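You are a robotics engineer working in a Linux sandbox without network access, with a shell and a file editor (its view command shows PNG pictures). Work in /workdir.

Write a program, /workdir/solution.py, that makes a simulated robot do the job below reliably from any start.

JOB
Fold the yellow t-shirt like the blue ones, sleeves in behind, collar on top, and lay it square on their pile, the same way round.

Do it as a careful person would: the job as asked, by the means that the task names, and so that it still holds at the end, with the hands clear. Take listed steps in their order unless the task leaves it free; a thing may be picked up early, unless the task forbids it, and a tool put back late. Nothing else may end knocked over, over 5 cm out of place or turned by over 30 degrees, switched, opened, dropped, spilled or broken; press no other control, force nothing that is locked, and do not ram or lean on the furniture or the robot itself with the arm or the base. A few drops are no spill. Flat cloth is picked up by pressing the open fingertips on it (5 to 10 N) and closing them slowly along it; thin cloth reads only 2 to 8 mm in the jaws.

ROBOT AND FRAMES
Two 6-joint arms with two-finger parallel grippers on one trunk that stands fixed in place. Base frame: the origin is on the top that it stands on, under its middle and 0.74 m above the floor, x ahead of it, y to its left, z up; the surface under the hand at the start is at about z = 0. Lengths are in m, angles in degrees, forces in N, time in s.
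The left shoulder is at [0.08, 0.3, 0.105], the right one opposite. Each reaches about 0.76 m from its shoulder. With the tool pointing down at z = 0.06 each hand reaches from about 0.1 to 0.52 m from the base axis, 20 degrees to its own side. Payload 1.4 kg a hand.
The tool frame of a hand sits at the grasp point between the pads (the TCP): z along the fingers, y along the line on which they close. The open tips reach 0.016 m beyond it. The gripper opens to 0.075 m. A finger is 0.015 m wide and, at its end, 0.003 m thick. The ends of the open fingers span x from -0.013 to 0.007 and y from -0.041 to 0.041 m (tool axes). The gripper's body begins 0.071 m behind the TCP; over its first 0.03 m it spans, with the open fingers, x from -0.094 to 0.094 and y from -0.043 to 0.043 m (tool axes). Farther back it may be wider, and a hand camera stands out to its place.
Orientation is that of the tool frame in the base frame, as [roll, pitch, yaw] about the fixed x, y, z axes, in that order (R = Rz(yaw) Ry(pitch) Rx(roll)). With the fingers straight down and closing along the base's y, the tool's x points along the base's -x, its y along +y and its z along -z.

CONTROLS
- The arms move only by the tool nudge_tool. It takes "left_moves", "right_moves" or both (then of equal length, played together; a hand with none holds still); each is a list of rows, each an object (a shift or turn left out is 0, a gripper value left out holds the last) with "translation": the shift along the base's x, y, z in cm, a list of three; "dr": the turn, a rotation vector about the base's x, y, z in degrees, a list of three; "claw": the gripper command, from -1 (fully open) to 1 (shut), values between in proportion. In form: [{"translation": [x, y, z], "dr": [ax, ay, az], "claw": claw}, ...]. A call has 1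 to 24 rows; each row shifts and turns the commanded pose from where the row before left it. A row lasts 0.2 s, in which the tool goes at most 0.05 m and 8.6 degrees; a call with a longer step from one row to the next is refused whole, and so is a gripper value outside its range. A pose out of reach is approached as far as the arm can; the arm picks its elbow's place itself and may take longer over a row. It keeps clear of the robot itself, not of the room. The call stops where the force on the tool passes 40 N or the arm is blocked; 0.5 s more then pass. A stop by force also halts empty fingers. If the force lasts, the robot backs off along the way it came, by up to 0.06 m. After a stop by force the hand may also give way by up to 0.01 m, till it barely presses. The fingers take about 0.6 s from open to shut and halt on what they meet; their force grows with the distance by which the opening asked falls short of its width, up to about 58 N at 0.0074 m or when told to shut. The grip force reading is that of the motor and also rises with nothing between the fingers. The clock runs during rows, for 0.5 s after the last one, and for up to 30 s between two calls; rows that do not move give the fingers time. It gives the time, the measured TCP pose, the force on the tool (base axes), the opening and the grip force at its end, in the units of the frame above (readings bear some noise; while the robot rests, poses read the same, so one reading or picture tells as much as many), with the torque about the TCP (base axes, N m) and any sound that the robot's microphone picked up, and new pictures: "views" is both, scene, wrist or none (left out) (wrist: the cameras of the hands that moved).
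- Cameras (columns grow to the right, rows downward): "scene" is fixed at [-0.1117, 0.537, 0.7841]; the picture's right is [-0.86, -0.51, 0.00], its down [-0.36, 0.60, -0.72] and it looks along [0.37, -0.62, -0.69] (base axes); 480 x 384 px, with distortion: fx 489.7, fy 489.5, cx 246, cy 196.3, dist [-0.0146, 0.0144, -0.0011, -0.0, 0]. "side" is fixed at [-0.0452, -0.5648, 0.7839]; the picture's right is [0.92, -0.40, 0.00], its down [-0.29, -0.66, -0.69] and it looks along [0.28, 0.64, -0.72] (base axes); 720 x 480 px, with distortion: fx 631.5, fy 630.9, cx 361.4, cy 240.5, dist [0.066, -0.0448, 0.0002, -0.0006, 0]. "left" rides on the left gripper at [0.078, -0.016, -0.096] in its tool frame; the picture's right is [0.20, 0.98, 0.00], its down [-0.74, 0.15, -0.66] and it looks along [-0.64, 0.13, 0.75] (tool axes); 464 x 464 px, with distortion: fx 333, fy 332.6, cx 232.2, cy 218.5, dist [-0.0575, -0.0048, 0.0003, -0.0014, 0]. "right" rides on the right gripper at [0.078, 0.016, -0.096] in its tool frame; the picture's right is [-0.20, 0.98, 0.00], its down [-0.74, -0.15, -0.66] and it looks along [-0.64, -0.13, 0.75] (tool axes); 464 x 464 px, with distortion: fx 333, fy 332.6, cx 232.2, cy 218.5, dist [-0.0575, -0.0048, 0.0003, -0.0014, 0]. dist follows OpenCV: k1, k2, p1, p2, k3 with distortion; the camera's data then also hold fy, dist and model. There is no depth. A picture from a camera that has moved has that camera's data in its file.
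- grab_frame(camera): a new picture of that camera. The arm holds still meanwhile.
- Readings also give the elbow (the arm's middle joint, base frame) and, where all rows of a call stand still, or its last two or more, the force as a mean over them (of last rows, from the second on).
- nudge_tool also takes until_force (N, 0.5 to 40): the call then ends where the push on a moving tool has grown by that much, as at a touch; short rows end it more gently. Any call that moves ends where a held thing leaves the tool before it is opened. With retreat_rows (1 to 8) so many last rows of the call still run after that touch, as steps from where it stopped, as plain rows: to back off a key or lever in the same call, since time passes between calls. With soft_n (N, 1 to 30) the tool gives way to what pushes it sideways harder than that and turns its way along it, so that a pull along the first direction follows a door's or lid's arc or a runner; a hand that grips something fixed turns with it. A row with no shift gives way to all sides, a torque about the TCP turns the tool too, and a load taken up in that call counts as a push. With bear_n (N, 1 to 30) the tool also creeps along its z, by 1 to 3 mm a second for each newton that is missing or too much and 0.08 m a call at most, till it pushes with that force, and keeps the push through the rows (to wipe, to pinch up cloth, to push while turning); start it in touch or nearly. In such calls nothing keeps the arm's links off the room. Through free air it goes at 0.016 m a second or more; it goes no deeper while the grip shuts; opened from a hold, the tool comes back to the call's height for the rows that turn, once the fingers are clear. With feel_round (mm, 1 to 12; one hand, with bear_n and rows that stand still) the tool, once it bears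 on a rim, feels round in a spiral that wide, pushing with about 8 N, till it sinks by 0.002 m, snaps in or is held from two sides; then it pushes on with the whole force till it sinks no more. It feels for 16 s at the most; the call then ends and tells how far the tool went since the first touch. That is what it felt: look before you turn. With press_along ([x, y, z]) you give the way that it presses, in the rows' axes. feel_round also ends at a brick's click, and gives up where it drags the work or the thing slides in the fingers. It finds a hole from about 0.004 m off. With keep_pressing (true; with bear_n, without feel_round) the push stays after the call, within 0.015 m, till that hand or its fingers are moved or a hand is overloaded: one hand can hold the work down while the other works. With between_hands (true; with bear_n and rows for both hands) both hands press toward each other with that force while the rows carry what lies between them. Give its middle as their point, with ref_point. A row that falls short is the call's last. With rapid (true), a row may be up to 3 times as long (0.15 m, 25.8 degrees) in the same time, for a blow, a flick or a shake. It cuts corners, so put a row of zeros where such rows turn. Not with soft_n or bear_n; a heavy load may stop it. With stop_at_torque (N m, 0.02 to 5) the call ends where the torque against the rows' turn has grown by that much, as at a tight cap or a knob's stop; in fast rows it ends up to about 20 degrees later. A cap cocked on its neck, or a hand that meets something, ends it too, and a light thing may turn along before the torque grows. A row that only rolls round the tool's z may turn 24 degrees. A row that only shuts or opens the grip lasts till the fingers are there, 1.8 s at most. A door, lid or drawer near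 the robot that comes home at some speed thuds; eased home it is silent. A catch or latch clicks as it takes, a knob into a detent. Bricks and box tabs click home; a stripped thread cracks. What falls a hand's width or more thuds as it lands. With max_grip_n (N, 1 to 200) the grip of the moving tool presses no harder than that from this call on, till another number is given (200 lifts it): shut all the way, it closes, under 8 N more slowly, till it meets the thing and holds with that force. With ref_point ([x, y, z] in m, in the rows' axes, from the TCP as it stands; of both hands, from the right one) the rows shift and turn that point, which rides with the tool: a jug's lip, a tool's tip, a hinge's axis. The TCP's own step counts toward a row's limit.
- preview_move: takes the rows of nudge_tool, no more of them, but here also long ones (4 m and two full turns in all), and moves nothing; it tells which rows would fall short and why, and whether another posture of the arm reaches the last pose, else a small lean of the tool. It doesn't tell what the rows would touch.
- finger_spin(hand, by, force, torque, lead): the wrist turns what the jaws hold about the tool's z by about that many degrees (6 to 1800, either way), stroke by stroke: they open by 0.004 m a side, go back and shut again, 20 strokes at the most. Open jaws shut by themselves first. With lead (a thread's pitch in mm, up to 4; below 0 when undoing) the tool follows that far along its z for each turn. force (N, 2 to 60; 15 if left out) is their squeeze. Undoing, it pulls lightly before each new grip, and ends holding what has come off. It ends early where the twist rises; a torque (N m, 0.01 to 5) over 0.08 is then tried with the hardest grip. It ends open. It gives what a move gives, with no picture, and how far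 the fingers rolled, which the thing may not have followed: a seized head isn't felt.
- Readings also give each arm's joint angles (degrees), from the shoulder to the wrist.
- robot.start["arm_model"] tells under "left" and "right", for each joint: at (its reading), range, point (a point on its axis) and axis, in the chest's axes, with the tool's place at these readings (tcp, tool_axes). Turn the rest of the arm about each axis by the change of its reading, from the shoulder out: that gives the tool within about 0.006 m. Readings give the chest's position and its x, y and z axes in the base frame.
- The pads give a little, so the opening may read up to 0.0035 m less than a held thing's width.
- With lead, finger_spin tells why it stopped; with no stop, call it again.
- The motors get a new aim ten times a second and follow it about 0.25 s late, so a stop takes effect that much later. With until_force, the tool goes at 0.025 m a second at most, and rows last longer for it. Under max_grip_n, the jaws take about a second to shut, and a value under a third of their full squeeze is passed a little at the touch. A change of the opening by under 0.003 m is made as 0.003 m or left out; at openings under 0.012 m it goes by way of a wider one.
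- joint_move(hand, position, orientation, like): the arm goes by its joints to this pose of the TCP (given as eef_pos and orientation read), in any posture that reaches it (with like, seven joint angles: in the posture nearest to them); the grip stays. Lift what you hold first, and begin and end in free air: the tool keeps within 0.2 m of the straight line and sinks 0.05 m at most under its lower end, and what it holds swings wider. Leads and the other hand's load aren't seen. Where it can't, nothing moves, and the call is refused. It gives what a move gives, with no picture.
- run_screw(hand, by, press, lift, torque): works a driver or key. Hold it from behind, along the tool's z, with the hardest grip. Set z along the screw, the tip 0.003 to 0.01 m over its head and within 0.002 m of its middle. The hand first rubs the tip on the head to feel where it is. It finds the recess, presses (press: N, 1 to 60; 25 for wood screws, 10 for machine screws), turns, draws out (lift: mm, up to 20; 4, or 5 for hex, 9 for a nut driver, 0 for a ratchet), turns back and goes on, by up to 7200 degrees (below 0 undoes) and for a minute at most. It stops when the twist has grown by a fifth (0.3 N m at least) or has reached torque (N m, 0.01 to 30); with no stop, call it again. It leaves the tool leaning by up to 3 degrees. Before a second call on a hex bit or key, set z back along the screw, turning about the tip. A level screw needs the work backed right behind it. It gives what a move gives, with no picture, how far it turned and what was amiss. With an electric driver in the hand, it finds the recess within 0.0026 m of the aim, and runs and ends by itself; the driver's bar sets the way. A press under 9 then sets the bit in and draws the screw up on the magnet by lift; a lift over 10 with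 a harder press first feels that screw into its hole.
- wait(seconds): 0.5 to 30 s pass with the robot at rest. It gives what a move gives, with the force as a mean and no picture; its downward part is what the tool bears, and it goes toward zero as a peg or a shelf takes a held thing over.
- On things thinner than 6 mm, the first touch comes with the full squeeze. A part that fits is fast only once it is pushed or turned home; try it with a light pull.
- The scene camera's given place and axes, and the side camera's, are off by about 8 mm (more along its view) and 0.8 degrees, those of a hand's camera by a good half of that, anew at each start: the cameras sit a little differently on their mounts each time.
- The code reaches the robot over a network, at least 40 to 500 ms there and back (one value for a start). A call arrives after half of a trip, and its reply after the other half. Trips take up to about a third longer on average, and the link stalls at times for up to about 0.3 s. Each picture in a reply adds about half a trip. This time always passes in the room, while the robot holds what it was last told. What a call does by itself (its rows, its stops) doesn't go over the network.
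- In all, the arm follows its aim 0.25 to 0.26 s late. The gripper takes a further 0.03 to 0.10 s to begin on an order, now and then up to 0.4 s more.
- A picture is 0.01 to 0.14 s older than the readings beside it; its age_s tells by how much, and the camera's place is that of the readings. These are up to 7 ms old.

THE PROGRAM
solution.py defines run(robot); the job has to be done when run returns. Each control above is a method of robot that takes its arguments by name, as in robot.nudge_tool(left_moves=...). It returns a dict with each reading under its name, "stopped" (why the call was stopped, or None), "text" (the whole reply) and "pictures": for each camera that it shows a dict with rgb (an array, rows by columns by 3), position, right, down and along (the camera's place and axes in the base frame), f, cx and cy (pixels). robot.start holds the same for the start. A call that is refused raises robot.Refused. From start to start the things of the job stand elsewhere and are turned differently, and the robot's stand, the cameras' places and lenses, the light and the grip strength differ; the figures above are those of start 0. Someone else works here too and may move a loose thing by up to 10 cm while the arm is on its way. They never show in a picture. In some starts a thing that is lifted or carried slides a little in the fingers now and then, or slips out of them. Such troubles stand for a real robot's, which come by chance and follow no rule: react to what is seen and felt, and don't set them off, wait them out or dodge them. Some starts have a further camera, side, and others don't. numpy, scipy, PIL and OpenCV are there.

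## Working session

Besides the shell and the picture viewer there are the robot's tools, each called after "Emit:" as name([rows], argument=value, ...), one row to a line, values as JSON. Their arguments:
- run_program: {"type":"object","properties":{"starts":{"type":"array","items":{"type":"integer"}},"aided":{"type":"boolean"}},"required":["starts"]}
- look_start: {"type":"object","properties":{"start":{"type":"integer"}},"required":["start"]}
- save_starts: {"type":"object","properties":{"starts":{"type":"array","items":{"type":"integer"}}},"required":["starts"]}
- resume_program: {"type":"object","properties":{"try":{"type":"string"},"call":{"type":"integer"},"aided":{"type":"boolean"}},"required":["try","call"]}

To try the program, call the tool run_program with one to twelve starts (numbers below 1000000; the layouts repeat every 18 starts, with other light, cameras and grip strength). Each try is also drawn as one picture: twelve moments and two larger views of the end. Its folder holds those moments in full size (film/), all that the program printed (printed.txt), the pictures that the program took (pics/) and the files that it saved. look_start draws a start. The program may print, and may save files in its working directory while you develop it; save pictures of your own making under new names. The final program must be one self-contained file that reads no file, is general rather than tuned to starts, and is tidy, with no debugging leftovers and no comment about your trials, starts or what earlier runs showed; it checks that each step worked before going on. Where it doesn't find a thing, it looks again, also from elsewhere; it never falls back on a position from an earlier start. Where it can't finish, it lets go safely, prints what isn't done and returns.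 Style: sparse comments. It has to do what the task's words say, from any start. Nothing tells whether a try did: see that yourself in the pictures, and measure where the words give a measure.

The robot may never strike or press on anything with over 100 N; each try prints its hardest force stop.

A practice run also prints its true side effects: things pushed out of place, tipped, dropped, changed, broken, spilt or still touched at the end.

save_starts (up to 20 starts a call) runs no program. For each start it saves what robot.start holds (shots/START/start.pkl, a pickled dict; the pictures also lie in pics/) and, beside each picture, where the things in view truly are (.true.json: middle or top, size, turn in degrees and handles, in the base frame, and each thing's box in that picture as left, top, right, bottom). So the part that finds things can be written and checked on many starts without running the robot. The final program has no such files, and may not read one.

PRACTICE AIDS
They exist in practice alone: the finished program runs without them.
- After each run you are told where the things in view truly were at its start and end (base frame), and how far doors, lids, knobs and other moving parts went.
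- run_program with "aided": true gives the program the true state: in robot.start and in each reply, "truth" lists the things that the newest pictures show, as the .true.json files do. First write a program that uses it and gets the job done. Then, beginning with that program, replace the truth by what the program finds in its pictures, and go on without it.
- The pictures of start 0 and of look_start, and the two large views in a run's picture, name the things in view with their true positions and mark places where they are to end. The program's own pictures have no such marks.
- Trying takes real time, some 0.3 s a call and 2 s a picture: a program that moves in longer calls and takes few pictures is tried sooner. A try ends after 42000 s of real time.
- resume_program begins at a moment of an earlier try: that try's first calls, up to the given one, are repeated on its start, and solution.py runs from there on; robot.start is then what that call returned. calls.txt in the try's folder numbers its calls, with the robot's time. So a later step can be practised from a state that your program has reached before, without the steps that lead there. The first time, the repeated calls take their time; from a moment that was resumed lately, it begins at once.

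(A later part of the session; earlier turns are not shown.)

```bash
cd /workdir; ls; ls src dev; wc -l src/*.py; ls runs | tail -30
```

```text
__pycache__
dev
mk.sh
mk2.sh
pics
runs
shots
solution.py
src
start0
v
dev:
arms.py
c1.py
c10.py
c2.py
c3.py
c4.py
c5.py
c6.py
c7.py
c8.py
c9.py
devlog.py
e1.py
e2.py
e3.py
e4.py
fake.py
fake2.py
kin.py
ld.py
lib.py
mont.py
sheet.py
t.py
use.py
vs.py
x1.py
x2.py

src:
a_kin.py
b_plan.py
c_cam.py
d_rig.py
  129 src/a_kin.py
  180 src/b_plan.py
  241 src/c_cam.py
  140 src/d_rig.py
  690 total
006_start7
006_start8
007_start0
007_start1
007_start10
007_start13
007_start14
007_start16
007_start2
007_start3
007_start6
007_start9
008_start0
008_start10
008_start20
008_start31
008_start34
008_start37
008_start45
008_start53
008_start58
008_start68
008_start69
008_start7
009_start1
009_start3
009_start5
010_start11
010_start12
010_start8
```

```bash
cd /workdir; cat src/a_kin.py src/b_plan.py
```

```text
"""Spreads the yellow t-shirt, folds it and lays it on the pile of blue ones."""
from itertools import combinations, product

import cv2
import numpy as np
from scipy import ndimage
from scipy.optimize import least_squares, minimize
from scipy.spatial.transform import Rotation as Rot

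HANDS = ('left', 'right')
SIDE = {'left': 1, 'right': -1}
UP = np.array([0, 0, 1.])


class Unfinished(Exception):
    pass


def unit(v):
    v = np.asarray(v, float)
    return v / (np.linalg.norm(v, axis=-1, keepdims=True) + 1e-12)


def dist(a, b):
    return np.linalg.norm(np.asarray(a) - b, axis=-1)


def dot(a, b):
    return (a * b).sum(-1)


def heading(a):
    return np.stack([np.cos(a), np.sin(a)], -1)


def angle(v):
    return np.arctan2(v[..., 1], v[..., 0])


def across(v):
    return np.stack([-v[..., 1], v[..., 0]], -1)


def wrap(a, period=2 * np.pi):
    return (a + period / 2) % period - period / 2


def at(p, z=0.):
    p = np.asarray(p, float)
    return np.stack(np.broadcast_arrays(p[..., 0], p[..., 1], z), -1)


# Arm geometry. Joint angles are in degrees, without the fixed third reading.

LOW = np.array([-148, -88, 24, -88, 2, -118.])
HIGH = np.array([173, 118, 175, 88, 178, 118.])
UPPER_ARM, FOREARM, CRANK, WRIST = .264, .245, .06, .074
HAND = np.array([.044, 0, .1663])
TIP = np.array([-.003, 0, .016])
HAND_BALLS = np.array([[0, 0, -.002], [-.013, 0, -.03], [-.05, .012, -.08], [-.05, -.012, -.08],
                       [-.044, 0, -.13], [.02, 0, -.113], [.081, 0, -.107]])
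RADII = np.array([.022, .036, .044, .044, .036, .023, .018, .07, .057] + [.06] * 3 + [.044] * 4 + [.058] * 2)
BULK = np.array([.04, .04, .04, .015, .025, .04, .04])
POLE = np.array([[0, 0, .02, .055], [0, 0, .08, .035]] + [[-.023 * i, 0, .1 + .05 * i, .03] for i in range(1, 11)])


def foot(h):
    return np.array([.06, .3 * SIDE[h], .105])


def forward(h, q):
    """TCP position, tool axes, and the shoulder, elbow and two wrist centres."""
    s = SIDE[h]
    q = np.radians(q)[..., None]
    out = at(heading(-s * q[..., 0, 0]))
    left = np.cross(UP, out)

    def link(a):
        return np.sin(a) * out + np.cos(a) * UP

    shoulder = foot(h) + .02 * out
    elbow = shoulder + UPPER_ARM * link(q[..., 1, :])
    a = q[..., 1, :] + q[..., 2, :]
    wrist = elbow + FOREARM * link(a) + CRANK * link(a - np.pi / 2)
    a = a + q[..., 3, :]
    palm = wrist + WRIST * link(a)
    b, c = s * (q[..., 4, :] - np.pi / 2), -s * q[..., 5, :]
    z, x = np.cos(b) * link(a) + np.sin(b) * left, link(a + np.pi / 2)
    x = np.cos(c) * x + np.sin(c) * np.cross(z, x)
    R = np.stack([x, np.cross(z, x), z], -1)
    return palm + R @ HAND, R, np.stack([shoulder, elbow, wrist, palm], -2)


def inverse(h, p, R):
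    """Joint angles for a TCP pose; out of reach, the elbow comes out straight."""
    s, z = SIDE[h], R[..., 2]
    w = p - R @ HAND - foot(h)
    out = at(heading(angle(w)))
    b = np.arcsin(np.clip(dot(z, np.cross(UP, out)), -1, 1))
    a = (np.arctan2(dot(z, out), z[..., 2]) + 1.2) % (2 * np.pi) - 1.2
    r, t = dot(w, out) - .02 - WRIST * np.sin(a), w[..., 2] - WRIST * np.cos(a)
    fore = np.hypot(FOREARM, CRANK)
    k = np.arccos(np.clip((r * r + t * t - UPPER_ARM ** 2 - fore ** 2) / (2 * UPPER_ARM * fore), -1, 1))
    q1 = np.arctan2(r, t) - np.arctan2(fore * np.sin(k), UPPER_ARM + fore * np.cos(k))
    q2 = k + np.arctan2(CRANK, FOREARM)
    x = np.cos(a)[..., None] * out - np.sin(a)[..., None] * UP
    c = np.arctan2(dot(R[..., 0], np.cross(z, x)), dot(R[..., 0], x))
    return np.degrees(np.stack([-s * angle(w), q1, q2, a - q1 - q2, s * b + np.pi / 2, -s * c], -1))


def slack(q):
    return np.minimum(q - LOW, HIGH - q)


def balls(p, R, joints):
    shoulder, elbow, wrist, palm = np.moveaxis(joints, -2, 0)
    arm = [palm, wrist] + [wrist + (elbow - wrist) * t for t in (.25, .5, .75)]
    arm += [elbow + (shoulder - elbow) * t for t in (0, .25, .5, .75, 1)] + [shoulder - .06 * UP]
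    return np.concatenate([p[..., None, :] + HAND_BALLS @ np.swapaxes(R, -1, -2), np.stack(arm, -2)], -2)


def gaps_between(a, b):
    return (dist(a[..., :, None, :], b[..., None, :, :]) - RADII[:, None] - RADII).min(-1)


def gaps_to_body(a):
    pole = (dist(a[..., :12, None, :], POLE[:, :3]) - RADII[:12, None] - POLE[:, 3]).min(-1)
    own = (dist(a[..., :7, None, :], a[..., None, 13:, :]) - RADII[:7, None] - RADII[13:]).min(-1)
    return np.concatenate([pole, own], -1)


# Motion planning. A move is a list of key poses for both hands, solved together in joint space.

PARKED = np.array([-25, -35, 100, 60, 90, 0.])
MARGIN = .016


def key(tip=None, jaws=None, firm=False, floor=-1., rest=None, give=1e3, lean=None, turn=None):
    """Fingertip place, closing direction and finger direction wanted of a hand, with their weights."""
    placed = tip is not None
    weights = np.array([1e3, 50, 4, 2.] if firm else [200, 2, 2, 1.]) * placed
    if jaws is None:
        weights[2] = 0
    elif turn:
        weights[2] = turn
    if lean is not None:
        weights[3] *= 4
    return np.r_[tip if placed else UP, (1, 0) if jaws is None else unit(jaws), -UP if lean is None else unit(lean),
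                 weights, floor, PARKED if rest is None else rest, 1 / give]


def idle():
    return key(floor=.14, give=25)


def hinge(x):
    return np.maximum(x, 0)


def aim_errors(q, R, k):
    y = R[..., 1]
    return np.concatenate([k[..., 9:10] * y[..., 2:], k[..., 10:11] * dot(y[..., :2], across(k[..., 3:5]))[..., None],
                           k[..., 11:12] * (R[..., 2] - k[..., 5:8]), hinge(6 - slack(q))], -1)


def arm_errors(h, q, k, ground):
    p, R, joints = forward(h, q)
    tip, b = p + R @ TIP, balls(p, R, joints)
    low = ground(b[..., 2:9, :2], BULK) + BULK + .012 - b[..., 2:9, 2]
    errors = [k[..., 8:9] * (tip - k[..., :3]), aim_errors(q, R, k), 200 * hinge(k[..., 12:13] - tip[..., 2:]),
              (q - k[..., 13:19]) * k[..., 19:], 300 * hinge(MARGIN - gaps_to_body(b)), 300 * hinge(low)]
    return np.concatenate(errors, -1), b


def refine(Q, keys, ground, ends=(None, None), rounds=25):
    """Levenberg-Marquardt on all key poses at once. Q is keys by 12 joint angles."""
    n = len(Q)
    steps = np.diff(np.eye(n + 2), axis=0)[(ends[0] is None):n + 1 - (ends[1] is None)] / 35
    pads = [np.zeros(12) if e is None else e for e in ends]

    def errors(Q):
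        (e1, b1), (e2, b2) = (arm_errors(h, Q[..., 6 * i:6 * i + 6], keys[h], ground) for i, h in enumerate(HANDS))
        return np.concatenate([e1, e2, 300 * hinge(MARGIN - gaps_between(b1, b2))], -1)

    def jerks(Q):
        return steps @ np.vstack([pads[0], Q, pads[1]])

    def total(Q):
        return (errors(Q) ** 2).sum() + (jerks(Q) ** 2).sum()

    smooth = np.kron(steps[:, 1:-1].T @ steps[:, 1:-1], np.eye(12))
    cost, damping = total(Q), .01
    for _ in range(rounds):
        e = errors(Q + np.vstack([np.zeros(12), .02 * np.eye(12)])[:, None])
        J = (e[1:] - e[0]).transpose(1, 0, 2) / .02
        H = smooth.copy()
        for i in range(n):
            H[12 * i:12 * i + 12, 12 * i:12 * i + 12] += J[i] @ J[i].T
        slope = (np.einsum('nij,nj->ni', J, e[0]) + steps[:, 1:-1].T @ jerks(Q)).ravel()
        for _ in range(7):
            trial = Q - np.linalg.solve(H + damping * np.eye(12 * n), slope).reshape(n, 12)
            gain = cost - total(trial)
            if gain > 0:
                Q, cost, damping = trial, cost - gain, damping / 4
                break
            damping *= 5
        if gain < .002 * cost and damping < .01 or gain <= 0:
            break
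    return Q, cost


def tool_axes(jaws, tilt, lean=0., towards=None):
    """Fingers down and closing along the azimuth `jaws`, tilted about that line, then leant towards a heading."""
    y = at(heading(jaws))
    z = np.sin(tilt)[..., None] * np.cross(y, UP) - np.cos(tilt)[..., None] * UP
    R = np.stack([np.cross(y, z), np.broadcast_to(y, z.shape), z], -1)
    return R if towards is None else Rot.from_rotvec(lean[:, None] * np.cross(towards, UP)).as_matrix() @ R


def guesses(h, keys):
    """Rough joint paths for one hand, one for each way round of the jaws, the better first."""
    turn, tilt, lean = np.radians(list(product(range(-90, 91, 30), range(-50, 81, 10), range(0, 81, 16)))).T
    found = []
    for flip in (0, np.pi):
        path, total = [], 0
        for k in keys:
            if not k[8]:
                path.append(k[13:19])
                continue
            out = unit(at(k[:2] - foot(h)[:2]))
            R = tool_axes((angle(k[3:5]) if k[10] else angle(out) + np.pi / 2) + flip + turn, tilt, lean, out)
            q = inverse(h, k[:3] - R @ TIP, R)
            cost = (aim_errors(q, R, k) ** 2).sum(-1) + (((q - path[-1]) / 35) ** 2).sum(-1) if path else \
                (aim_errors(q, R, k) ** 2).sum(-1) + turn ** 2
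            path.append(q[cost.argmin()])
            total += cost.min()
        found.append((total, np.clip(path, LOW, HIGH)))
    found.sort(key=lambda f: f[0])
    return [path for total, path in found if total < found[0][0] + 25]


def solve(keys, ground):
    n = len(next(iter(keys.values())))
    starts = [guesses(h, keys[h]) if h in keys else [np.tile(PARKED, (n, 1))] for h in HANDS]
    keys = {h: np.array(keys.get(h, [idle()] * n)) for h in HANDS}
    return min((refine(np.hstack(pair), keys, ground) for pair in product(*starts)), key=lambda r: r[1])


def tips(Q):
    poses = [forward(h, Q[..., 6 * i:6 * i + 6]) for i, h in enumerate(HANDS)]
    return np.stack([p + R @ TIP for p, R, _ in poses], -2)


def clearance(Q):
    a, b = (balls(*forward(h, Q[..., 6 * i:6 * i + 6])) for i, h in enumerate(HANDS))
    limits = slack(Q.reshape(-1, 6)).min()
    return min(gaps_between(a, b).min(), gaps_to_body(a).min(), gaps_to_body(b).min(), limits / 300)


def transit(start, end, ground):
    """A clear joint path between two postures in free air."""
    n = int(abs(end - start).max() / 18) + 2
    t = np.linspace(0, 1, n + 2)[1:-1, None]
    heights = np.minimum(tips(start)[:, 2], tips(end)[:, 2])
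    keys = {h: np.array([key(floor=min(z, .14))] * n) for h, z in zip(HANDS, heights)}
    best = None
    for detour in (0, .7):
        bulge = detour * np.sin(np.pi * t)
        Q = (start + (end - start) * t) * (1 - bulge) + np.tile(PARKED, 2) * bulge
        Q, cost = refine(Q, keys, ground, (start, end))
        if best is None or cost < best[1]:
            best = Q, cost
        if clearance(Q) > MARGIN * .7:
            break
    return np.vstack([best[0], end])


def reach_table():
    """How awkward a level pinch is, by distance from the arm's foot and by the jaws' angle to that line."""
    r, jaws, tilt = np.meshgrid(np.arange(0, 1, .01), np.radians(np.arange(0, 181, 10)),
                                np.radians(np.arange(-30, 37, 3)), indexing='ij')
    cost = 99.
    for turn, flip in product((0, -.3, .3, -.6, .6), (0, np.pi)):
        R = tool_axes(jaws + turn + flip, tilt)
        room = slack(inverse('left', at(foot('left')[:2] + r[..., None] * (1, 0)) - R @ TIP, R)).min(-1)
        cost = np.minimum(cost, ((tilt / .65) ** 2 + 4 * turn ** 2 + hinge(6 - room) / 2).min(-1))
    r = r[..., 0]
    return cost + (hinge(.22 - r) / .035) ** 2 + (hinge(r - .58) / .03) ** 2


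REACH = reach_table()


def reach_cost(h, p, jaws=None):
    out = p - foot(h)[:2]
    turn = 90 + 0 * p[..., 0] if jaws is None else np.degrees(angle(jaws) - angle(out)) % 180
    cost = REACH[np.round(dist(out, 0) * 100).astype(int).clip(0, 99), np.round(turn / 10).astype(int)]
    return cost + (hinge(.11 - dist(p, 0)) / .02) ** 2 + (hinge(.07 - p[..., 0]) / .03) ** 2


def crossing_cost(left, right):
    """Grows as the arms, reaching for these two places, come in each other's way."""
    def gap(p, a, b):
        return dist(p, a + (b - a) * np.clip(dot(p - a, b - a) / dot(b - a, b - a), 0, 1)[..., None])

    a, b = foot('left')[:2], foot('right')[:2]
    apart = np.minimum(gap(left, b, right), gap(right, a, left))
    crossed = (angle(left - a) < angle(right - a)) & (angle(right - b) > angle(left - b))
    return (hinge(.16 - apart) / .025) ** 2 + 50 * crossed
```

```bash
cd /workdir; cat src/c_cam.py src/d_rig.py
```

```text
# Cameras. Every picture is mapped onto one grid on the table: rows run along x, columns along y.

CELL = .002
ORIGIN = np.array([-.1, -.62])
GRID = ORIGIN + CELL * np.stack(np.mgrid[:430, :620], -1)
PAST_FINGERS = np.array([(0, 0), (464, 0), (464, 322), (337, 172), (299, 176), (286, 336), (235, 336), (215, 364),
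                         (130, 360), (165, 148), (127, 135), (0, 243)])
JOINT_DOUBT = np.array([.4, .5, .5, 2.2, 2.2, 2.4])


def cells(p):
    return (np.asarray(p)[..., :2] - ORIGIN) / CELL


def sample(field, p, order=0):
    return ndimage.map_coordinates(np.asarray(field, np.float32), np.moveaxis(cells(p), -1, 0), order=order,
                                   mode='nearest')


def fill(*polygons):
    mask = np.zeros(GRID.shape[:2], np.uint8)
    for polygon in polygons:
        cv2.fillPoly(mask, [np.round(cells(polygon)[:, ::-1] * 8).astype(np.int32)], 1, shift=3)
    return mask > 0


def morph(mask, op, radius):
    disc = cv2.getStructuringElement(cv2.MORPH_ELLIPSE, (2 * round(radius / CELL) + 1,) * 2)
    return cv2.morphologyEx(mask.astype(np.uint8), op, disc) > 0


def depth_in(mask):
    """Distance to the mask's edge, positive inside."""
    inside, outside = (cv2.distanceTransform(m.astype(np.uint8), cv2.DIST_L2, 5) for m in (mask, ~mask))
    return np.clip((inside - outside) * CELL, -1, 1)


def largest(mask):
    n, labels, stats, _ = cv2.connectedComponentsWithStats(mask.astype(np.uint8))
    return labels == 1 + stats[1:, 4].argmax() if n > 1 else mask


def blur(a, sigma, weight=None):
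    if weight is None:
        return cv2.GaussianBlur(a.astype(np.float32), (0, 0), sigma)
    return blur(a * weight, sigma) / (blur(weight, sigma) + 1e-4)


class View:
    def __init__(self, name, reply):
        picture = reply['pictures'][name]
        self.name, self.rgb = name, np.ascontiguousarray(picture['rgb'])
        self.lens = picture['f'], picture.get('fy', picture['f']), picture['cx'], picture['cy']
        self.distortion = picture.get('dist', np.zeros(5))
        u, _, v = np.linalg.svd([picture[k] for k in ('right', 'down', 'along')])
        self.read = self.eye, self.axes = np.array(picture['position'], float), u @ v
        self.open = np.ones(self.rgb.shape[:2], np.uint8)
        if name in HANDS:
            self.joints = np.delete(reply[name + '_joint angles'], 2)
            outline = (PAST_FINGERS - (232, 0)) * (SIDE[name], 1) + (232, 0)
            self.open = cv2.fillPoly(0 * self.open, [outline], 1)
        rows, columns = np.indices(self.open.shape)[:, ::4, ::4]
        sight = unit(at(np.stack([columns, rows], -1) - self.lens[2:], self.lens[0])) @ self.axes
        for h in HANDS:
            first = 14 * (h == name)
            body = balls(*forward(h, np.delete(reply[h + '_joint angles'], 2)))[first:] - self.eye
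            hidden = (hinge(sight @ body.T) ** 2 > dot(body, body) - RADII[first:].clip(.035, .05) ** 2).any(-1)
            self.open &= cv2.resize(1 - hidden.astype(np.uint8), self.open.shape[::-1])

    def corrected(self, own, arm=None):
        """Camera place and axes, given the errors of this view and of its arm in standard deviations."""
        eye, axes = self.read
        if self.name not in HANDS:
            return eye + .006 * own[:3], axes @ Rot.from_rotvec(.009 * own[3:]).as_matrix()
        p0, R0, _ = forward(self.name, self.joints)
        p, R, _ = forward(self.name, self.joints + JOINT_DOUBT * arm[:6] + .15 * own)
        mount = Rot.from_rotvec(.005 * arm[12:]).as_matrix()
        return p + .004 * arm[6:9] + R @ ((eye - p0) @ R0 + .003 * arm[9:12]), axes @ R0 @ mount @ R.T

    def pixels(self, P):
        X = (P - self.eye) @ self.axes.T
        x, y = np.moveaxis(X[..., :2] / np.maximum(X[..., 2:], 1e-3), -1, 0).clip(-1.5, 1.5)
        (k1, k2, p1, p2, k3), (fx, fy, cx, cy), r = self.distortion, self.lens, x * x + y * y
        g = 1 + r * (k1 + r * (k2 + r * k3))
        return (fx * (x * g + 2 * p1 * x * y + p2 * (r + 2 * x * x)) + cx,
                fy * (y * g + p1 * (r + 2 * y * y) + 2 * p2 * x * y) + cy)

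    def warp(self, image, P):
        u, v = self.pixels(P)
        return cv2.remap(image, u.astype(np.float32), v.astype(np.float32), cv2.INTER_LINEAR)

    def overhead(self, z=0.):
        """The picture laid on the grid at height z, and where it shows the grid."""
        P = at(GRID, z)
        seen = (self.warp(self.open * 255, P) > 250) & (dist(P, self.eye) < 3 * self.eye[2])
        return self.warp(self.rgb, P), seen & ((P - self.eye) @ self.axes[2] > .05)

    def rays(self, p):
        X = (at(p) - self.eye) @ self.axes.T
        return X / X[:, 2:]


def grain(view):
    """The table's grain as this view shows it, with even contrast."""
    image, seen = view.overhead()
    r, g, b = np.moveaxis(image.astype(np.float32) + 4, -1, 0)
    wood = morph((r > 1.03 * g) & (g > 1.05 * b) & (b > .42 * g) & (g > 30), cv2.MORPH_CLOSE, .002)
    wood = morph(wood & seen, cv2.MORPH_ERODE, .004)
    shade = np.log(g + b)
    lines = (blur(shade, .9, wood) - blur(shade, 5, wood)) * wood
    return lines / np.sqrt(blur(lines ** 2, 18, wood) + 1e-5), wood


def landmarks(view):
    lines, wood = grain(view)
    sift = cv2.SIFT_create(2500, contrastThreshold=.03, edgeThreshold=25)
    points, looks = sift.detectAndCompute(np.clip(128 + 50 * lines, 0, 255).astype(np.uint8),
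                                          morph(wood, cv2.MORPH_ERODE, .004).astype(np.uint8))
    data = np.array([(*k.pt[::-1], np.radians(k.angle), np.log(k.size)) for k in points]).reshape(-1, 4)
    return ORIGIN + CELL * data[:, :2], looks, data[:, 2], data[:, 3]


def pair_up(a, b):
    if min(len(a[0]), len(b[0])) < 15:
        return None
    unlike = (a[1] ** 2).sum(1)[:, None] + (b[1] ** 2).sum(1) - 2 * a[1] @ b[1].T
    for axis in range(2):
        unlike[abs(a[0][:, axis, None] - b[0][:, axis]) > .11] = np.inf
    j = unlike.argmin(1)
    i = np.nonzero((unlike.argmin(0)[j] == np.arange(len(j))) & (unlike.min(1) < 300 ** 2)
                   & (abs(wrap(a[2] - b[2][j])) < .45) & (abs(a[3] - b[3][j]) < .4))[0]
    if len(i) < 15:
        return None
    _, agree = cv2.findHomography(a[0][i], b[0][j[i]], cv2.RANSAC, .004, maxIters=4000)
    if agree is None or agree.sum() < max(14, .15 * len(i)):
        return None
    i = i[agree.ravel() > 0]
    i = i[np.linspace(0, len(i) - 1, min(len(i), 40)).astype(int)]
    return a[0][i], b[0][j[i]]


def calibrate(views):
    """Bundle adjustment on the table's grain. Returns each arm's errors and moves the views to their true places."""
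    marks = [landmarks(v) for v in views]
    links = []
    for i, j in combinations(np.argsort([v.eye[2] for v in views]), 2):
        pair = pair_up(marks[i], marks[j])
        if pair is not None:
            links.append((np.full(len(pair[0]), i), np.full(len(pair[0]), j), views[i].rays(pair[0]),
                          views[j].rays(pair[1])))
    x = np.zeros(30 + 6 * len(views))

    def poses(x):
        arms = dict(zip(HANDS, x[:30].reshape(2, 15)))
        return [v.corrected(own, arms.get(v.name)) for v, own in zip(views, x[30:].reshape(-1, 6))]

    def misfit(flat):
        eyes, axes = flat[:, :3], flat[:, 3:].reshape(-1, 3, 3)
        d = np.einsum('ni,nij->nj', near_rays, axes[near])
        X = np.einsum('nij,nj->ni', axes[far], eyes[near] - d * eyes[near, 2:] / d[:, 2:] - eyes[far])
        return X[:, :2] / X[:, 2:] - far_rays[:, :2]

    def errors(x):
        return misfit(np.array([np.r_[eye, axes.ravel()] for eye, axes in poses(x)]))

    if links:
        near, far, near_rays, far_rays = map(np.concatenate, zip(*links))
        for i, spread in enumerate((.05, .02, .01, .005, .003, .003, .003)):
            e = errors(x)
            if i in (0, 2):
                J = np.stack([errors(x + d) - e for d in .01 * np.eye(len(x))], -1).reshape(-1, len(x)) / .01
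            w = np.repeat(1 / (spread ** 2 + (e ** 2).sum(1) / 2), 2)
            x = x - np.linalg.solve((J.T * w) @ J + np.eye(len(x)), (J.T * w) @ e.ravel() + x)
    for v, (eye, axes) in zip(views, poses(x)):
        v.eye, v.axes = eye, axes
    return dict(zip(HANDS, x[:30].reshape(2, 15)))


def table_top(views):
    """The convex region in which pairs of views agree on the grain."""
    grains = [grain(v) for v in views]
    agree = np.zeros(GRID.shape[:2], bool)
    for (u, (a, wa)), (v, (b, wb)) in combinations(zip(views, grains), 2):
        if dist(u.eye, v.eye) > .15:
            both = wa & wb
            likeness = blur(a * b * both, 6) / np.sqrt(blur(a * a * both, 6) * blur(b * b * both, 6) + 1e-3)
            agree |= morph((likeness > .62) & both, cv2.MORPH_OPEN, .016)
    agree = largest(morph(agree, cv2.MORPH_DILATE, .02)) & agree
    points = np.vstack([GRID[agree], [(-.05, .36), (-.05, -.36), (.12, .36), (.12, -.36), (.45, 0)]])
    hull = fill(cv2.convexHull(points.astype(np.float32))[:, 0])
    return depth_in(hull) > .022


def colours(view, z):
    """Yellowness and blueness against the table's colour, log brightness, and where they hold."""
    image, seen = view.overhead(z)
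    r, g, b = np.moveaxis(np.log(blur(image, .6) + 4), -1, 0)
    wood = seen & (r - b > .4) & (g > 3.6) & (g - b - .8 * (r - g) < .6) & (dist(GRID, (.28, 0)) < .38)
    red, warm = (np.median((r - g)[wood]), np.median((g - b)[wood])) if wood.any() else (.3, .45)
    yellow = g - b - warm - .8 * (r - g - red) - 2.5 * hinge(red - .2 - (r - g))
    return yellow * (g > 2.9), (b - r) * (g > 3.1), g, seen, r - g - red


def clutter(views):
    """Where things lie that are neither table nor t-shirt."""
    maps = [colours(v, .015) for v in views]
    odd = sum((abs(m[4]) > .17) & (m[0] < .2) & (m[1] < 0) & m[3] for m in maps)
    return morph(morph((odd > .7 * sum(m[3] for m in maps)) & (odd > 1), cv2.MORPH_CLOSE, .008), cv2.MORPH_OPEN, .018)


class Pile:
    """The blue pile: middle, direction of the collar, and size across and along that."""
    HEIGHT = .04

    def __init__(self, views, table):
        maps = [colours(v, .03) for v in views]
        seen = sum(m[3] for m in maps)
        votes = sum((m[1] > .03) & m[3] for m in maps)
        self.mask = largest(morph((votes > .7 * seen) & morph(table, cv2.MORPH_DILATE, .05), cv2.MORPH_OPEN, .01))
        self.whole = self.mask.sum() * CELL ** 2 > .022 and seen[morph(self.mask, cv2.MORPH_DILATE, .012)].min() > 0
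        if not self.mask.any():
            return
        points = GRID[self.mask]
        turns = heading(np.radians(np.arange(0, 90, .5)))
        spans = [np.percentile(points @ t.T, (1.5, 98.5), axis=0) for t in (turns, across(turns))]
        best = (np.diff(spans[0], axis=0) * np.diff(spans[1], axis=0)).argmin()
        axes = np.array([turns[best], across(turns[best])])
        self.middle = np.array([s[:, best].mean() for s in spans]) @ axes
        tops = [colours(v, self.HEIGHT) for v in views]
        seams = sum(abs(blur(m[2], .8) - blur(m[2], 2.5)) * m[3] for m in tops) / (sum(m[3] for m in tops) + .01)
        inner = depth_in(self.mask) > .014

        def collar(d):
            patch = inner & (dist(GRID, self.middle + .075 * d) < .05)
            return seams[patch].mean() if patch.any() else 0

        self.way = max(np.vstack([axes, -axes]), key=collar)
        self.size = np.array([np.ptp(np.percentile(points @ d, (1.5, 98.5))) / .95
                              for d in (across(self.way), self.way)])


# The robot. Postures are kept as true joint angles; the calibrated errors are taken off when commanding.

OPEN, SHUT = -1., 1.


class Rig:
    def __init__(self, robot):
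        self.robot, self.reply = robot, robot.start
        self.errors = {h: np.zeros(15) for h in HANDS}
        self.claws = np.full(2, OPEN)
        self.pile = None
        self.sync()
        self.lookouts = [self.overhead_postures(h) for h in HANDS]

    def offsets(self):
        return np.concatenate([JOINT_DOUBT * self.errors[h][:6] for h in HANDS])

    def readings(self):
        return np.concatenate([np.delete(self.reply[h + '_joint angles'], 2) for h in HANDS])

    def sync(self):
        self.commanded = self.readings()

    def posture(self):
        return self.commanded + self.offsets()

    def shift(self, h):
        return .004 * self.errors[h][6:9]

    def fingertips(self):
        return {h: p + self.shift(h) for h, p in zip(HANDS, tips(self.readings() + self.offsets()))}

    def ground(self, p, spread=0.):
        """Height of what lies within `spread` of the places p, with a soft edge."""
        if self.pile is None:
            return 0 * p[..., 0]
        d = p[..., :2] - self.pile.middle
        outside = np.maximum(abs(d @ across(self.pile.way)) - .088, abs(d @ self.pile.way) - .098)
        return Pile.HEIGHT * np.clip((spread - outside) / (.003 + .7 * spread), 0, 1)

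    def solve(self, keys):
        keys = {h: [np.r_[k[:3] - self.shift(h), k[3:]] for k in ks] for h, ks in keys.items()}
        return solve(keys, self.ground)

    def play(self, steps, views='none'):
        """Runs steps of (posture, claws, metres a row, least rows). False if the robot stopped on the way."""
        rows, q, claws = [], self.commanded, self.claws
        for goal, grip, pace, count in steps:
            goal, grip = goal - self.offsets(), claws if grip is None else np.asarray(grip, float)
            while True:
                t = np.linspace(0, 1, count + 1)[:, None]
                Q, C = q + (goal - q) * t, claws + (grip - claws) * t
                poses = [forward(h, Q[:, 6 * i:6 * i + 6]) for i, h in enumerate(HANDS)]
                shifts = np.array([np.diff(p, axis=0) for p, _, _ in poses])
                turns = np.array([Rot.from_matrix(R[1:] @ R[:-1].transpose(0, 2, 1)).as_rotvec(degrees=True)
                                  for _, R, _ in poses])
                if dist(shifts, 0).max() <= pace and dist(turns, 0).max() <= 8.5:
                    break
                count += 1
            rows += [(Q[n + 1], C[n + 1], shifts[:, n], turns[:, n]) for n in range(count)]
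            q, claws = goal, grip
        for first in range(0, len(rows), 24):
            part = rows[first:first + 24]
            moves = {h + '_moves': [dict(translation=(100 * r[2][i]).tolist(), dr=r[3][i].tolist(),
                                         claw=float(np.clip(r[1][i], -1, 1))) for r in part]
                     for i, h in enumerate(HANDS)}
            self.reply = self.robot.nudge_tool(views=views if first + 24 >= len(rows) else 'none', **moves)
            self.commanded, self.claws = part[-1][:2]
            if self.reply['stopped'] or 'out of reach' in self.reply['text']:
                self.sync()
                return False
        return True

    def route(self, goal, claws=None):
        return [(q, claws, .049, 1) for q in transit(self.posture(), goal, self.ground)]

    def view(self, name):
        if name not in self.reply['pictures']:
            self.reply = self.robot.grab_frame(camera=name)
        view = View(name, self.reply)
        view.eye, view.axes = view.corrected(np.zeros(6), self.errors.get(name))
        return view

    def overhead_postures(self, h):
        """Postures in which the hand's camera looks down from high up, with that camera's place and axes."""
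        Q = np.array([(a, b, c, 80, d, e) for a, (b, c), d, e in product(
            range(-50, 61, 10), ((-38, 86), (-26, 82), (-12, 76), (3, 66)), range(42, 139, 8), (-108, -75, 75, 108))])
        view = View(h, self.robot.start)
        p0, R0, _ = forward(h, view.joints)
        p, R, joints = forward(h, Q)
        eyes, axes = p + R @ ((view.eye - p0) @ R0), view.axes @ R0 @ R.transpose(0, 2, 1)
        body = balls(p, R, joints)
        good = (eyes[:, 2] > .44) & (axes[:, 2, 2] < -.8) & (gaps_to_body(body).min(-1) > .03)
        return Q[good], eyes[good], axes[good], body[good], view

    def best_lookout(self, points, earlier):
        """The pair of overhead postures that adds most to what has been seen of the points."""
        ranked, now = [], self.posture().reshape(2, 6)
        counts = sum(sample(v.overhead()[1], points) for v in earlier) + np.zeros(len(points))
        for (Q, eyes, axes, body, view), q in zip(self.lookouts, now):
            d = at(points) - eyes[:, None]
            X = d @ axes.transpose(0, 2, 1)
            uv = (X[..., :2] / X[..., 2:].clip(.05) * view.lens[0] + view.lens[2:]).astype(int).clip(0, 463)
            free = np.pad(cv2.erode(view.open, np.ones((21, 21), np.uint8))[10:-10, 10:-10], 10)
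            shown = free[uv[..., 1], uv[..., 0]] * (-unit(d)[..., 2])
            effort = abs(Q - q).max(-1) / 5000 + sum(hinge(.1 - dist(eyes, v.eye)) for v in earlier)
            top = np.argsort(effort - (shown / (1 + counts)).mean(-1))[:90]
            ranked.append((Q[top], shown[top], body[top], effort[top]))
        (Qa, a, body_a, effort_a), (Qb, b, body_b, effort_b) = ranked
        worth = (1 - np.exp(-1.5 * (counts + a[:, None] + b))).mean(-1) - effort_a[:, None] - effort_b
        worth -= gaps_between(body_a[:, None], body_b).min(-1) < .05
        i, j = np.unravel_index(worth.argmax(), worth.shape)
        return np.r_[Qa[i], Qb[j]]

    def look(self, region, earlier=()):
        """Two pictures from above that show as much as they can of the region."""
        points = GRID[::12, ::12][region[::12, ::12]]
        for _ in range(3):
            if self.play(self.route(self.best_lookout(points, earlier), [OPEN, OPEN]), views='wrist'):
                break
        if dist(tips(self.commanded), tips(self.readings())).max() > .015:
            self.sync()
        return [self.view(h) for h in HANDS]

    def survey(self):
        """Calibrates the arms and cameras, and finds the table and the pile."""
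        views = [View(name, self.robot.start) for name in self.robot.start['pictures']]
        region = (dist(GRID, (.25, 0)) < .45) & (GRID[..., 0] > .06) & (GRID[..., 0] < .62)
        above = self.look(region)
        above += self.look(region, above)
        for y, jaws in ((.17, (1, .3)), (.2, (-.7, 1))):
            Q, _ = self.solve({h: [key((.27, y * s, .2), (jaws[0], jaws[1] * s), lean=(0, .35 * s, -1))]
                               for h, s in SIDE.items()})
            self.play(self.route(Q[0]), views='wrist')
            views += [self.view(h) for h in HANDS]
        self.errors = calibrate(views + above)
        self.table, self.clutter = table_top(views + above), clutter(views + above)
        return above, views
```

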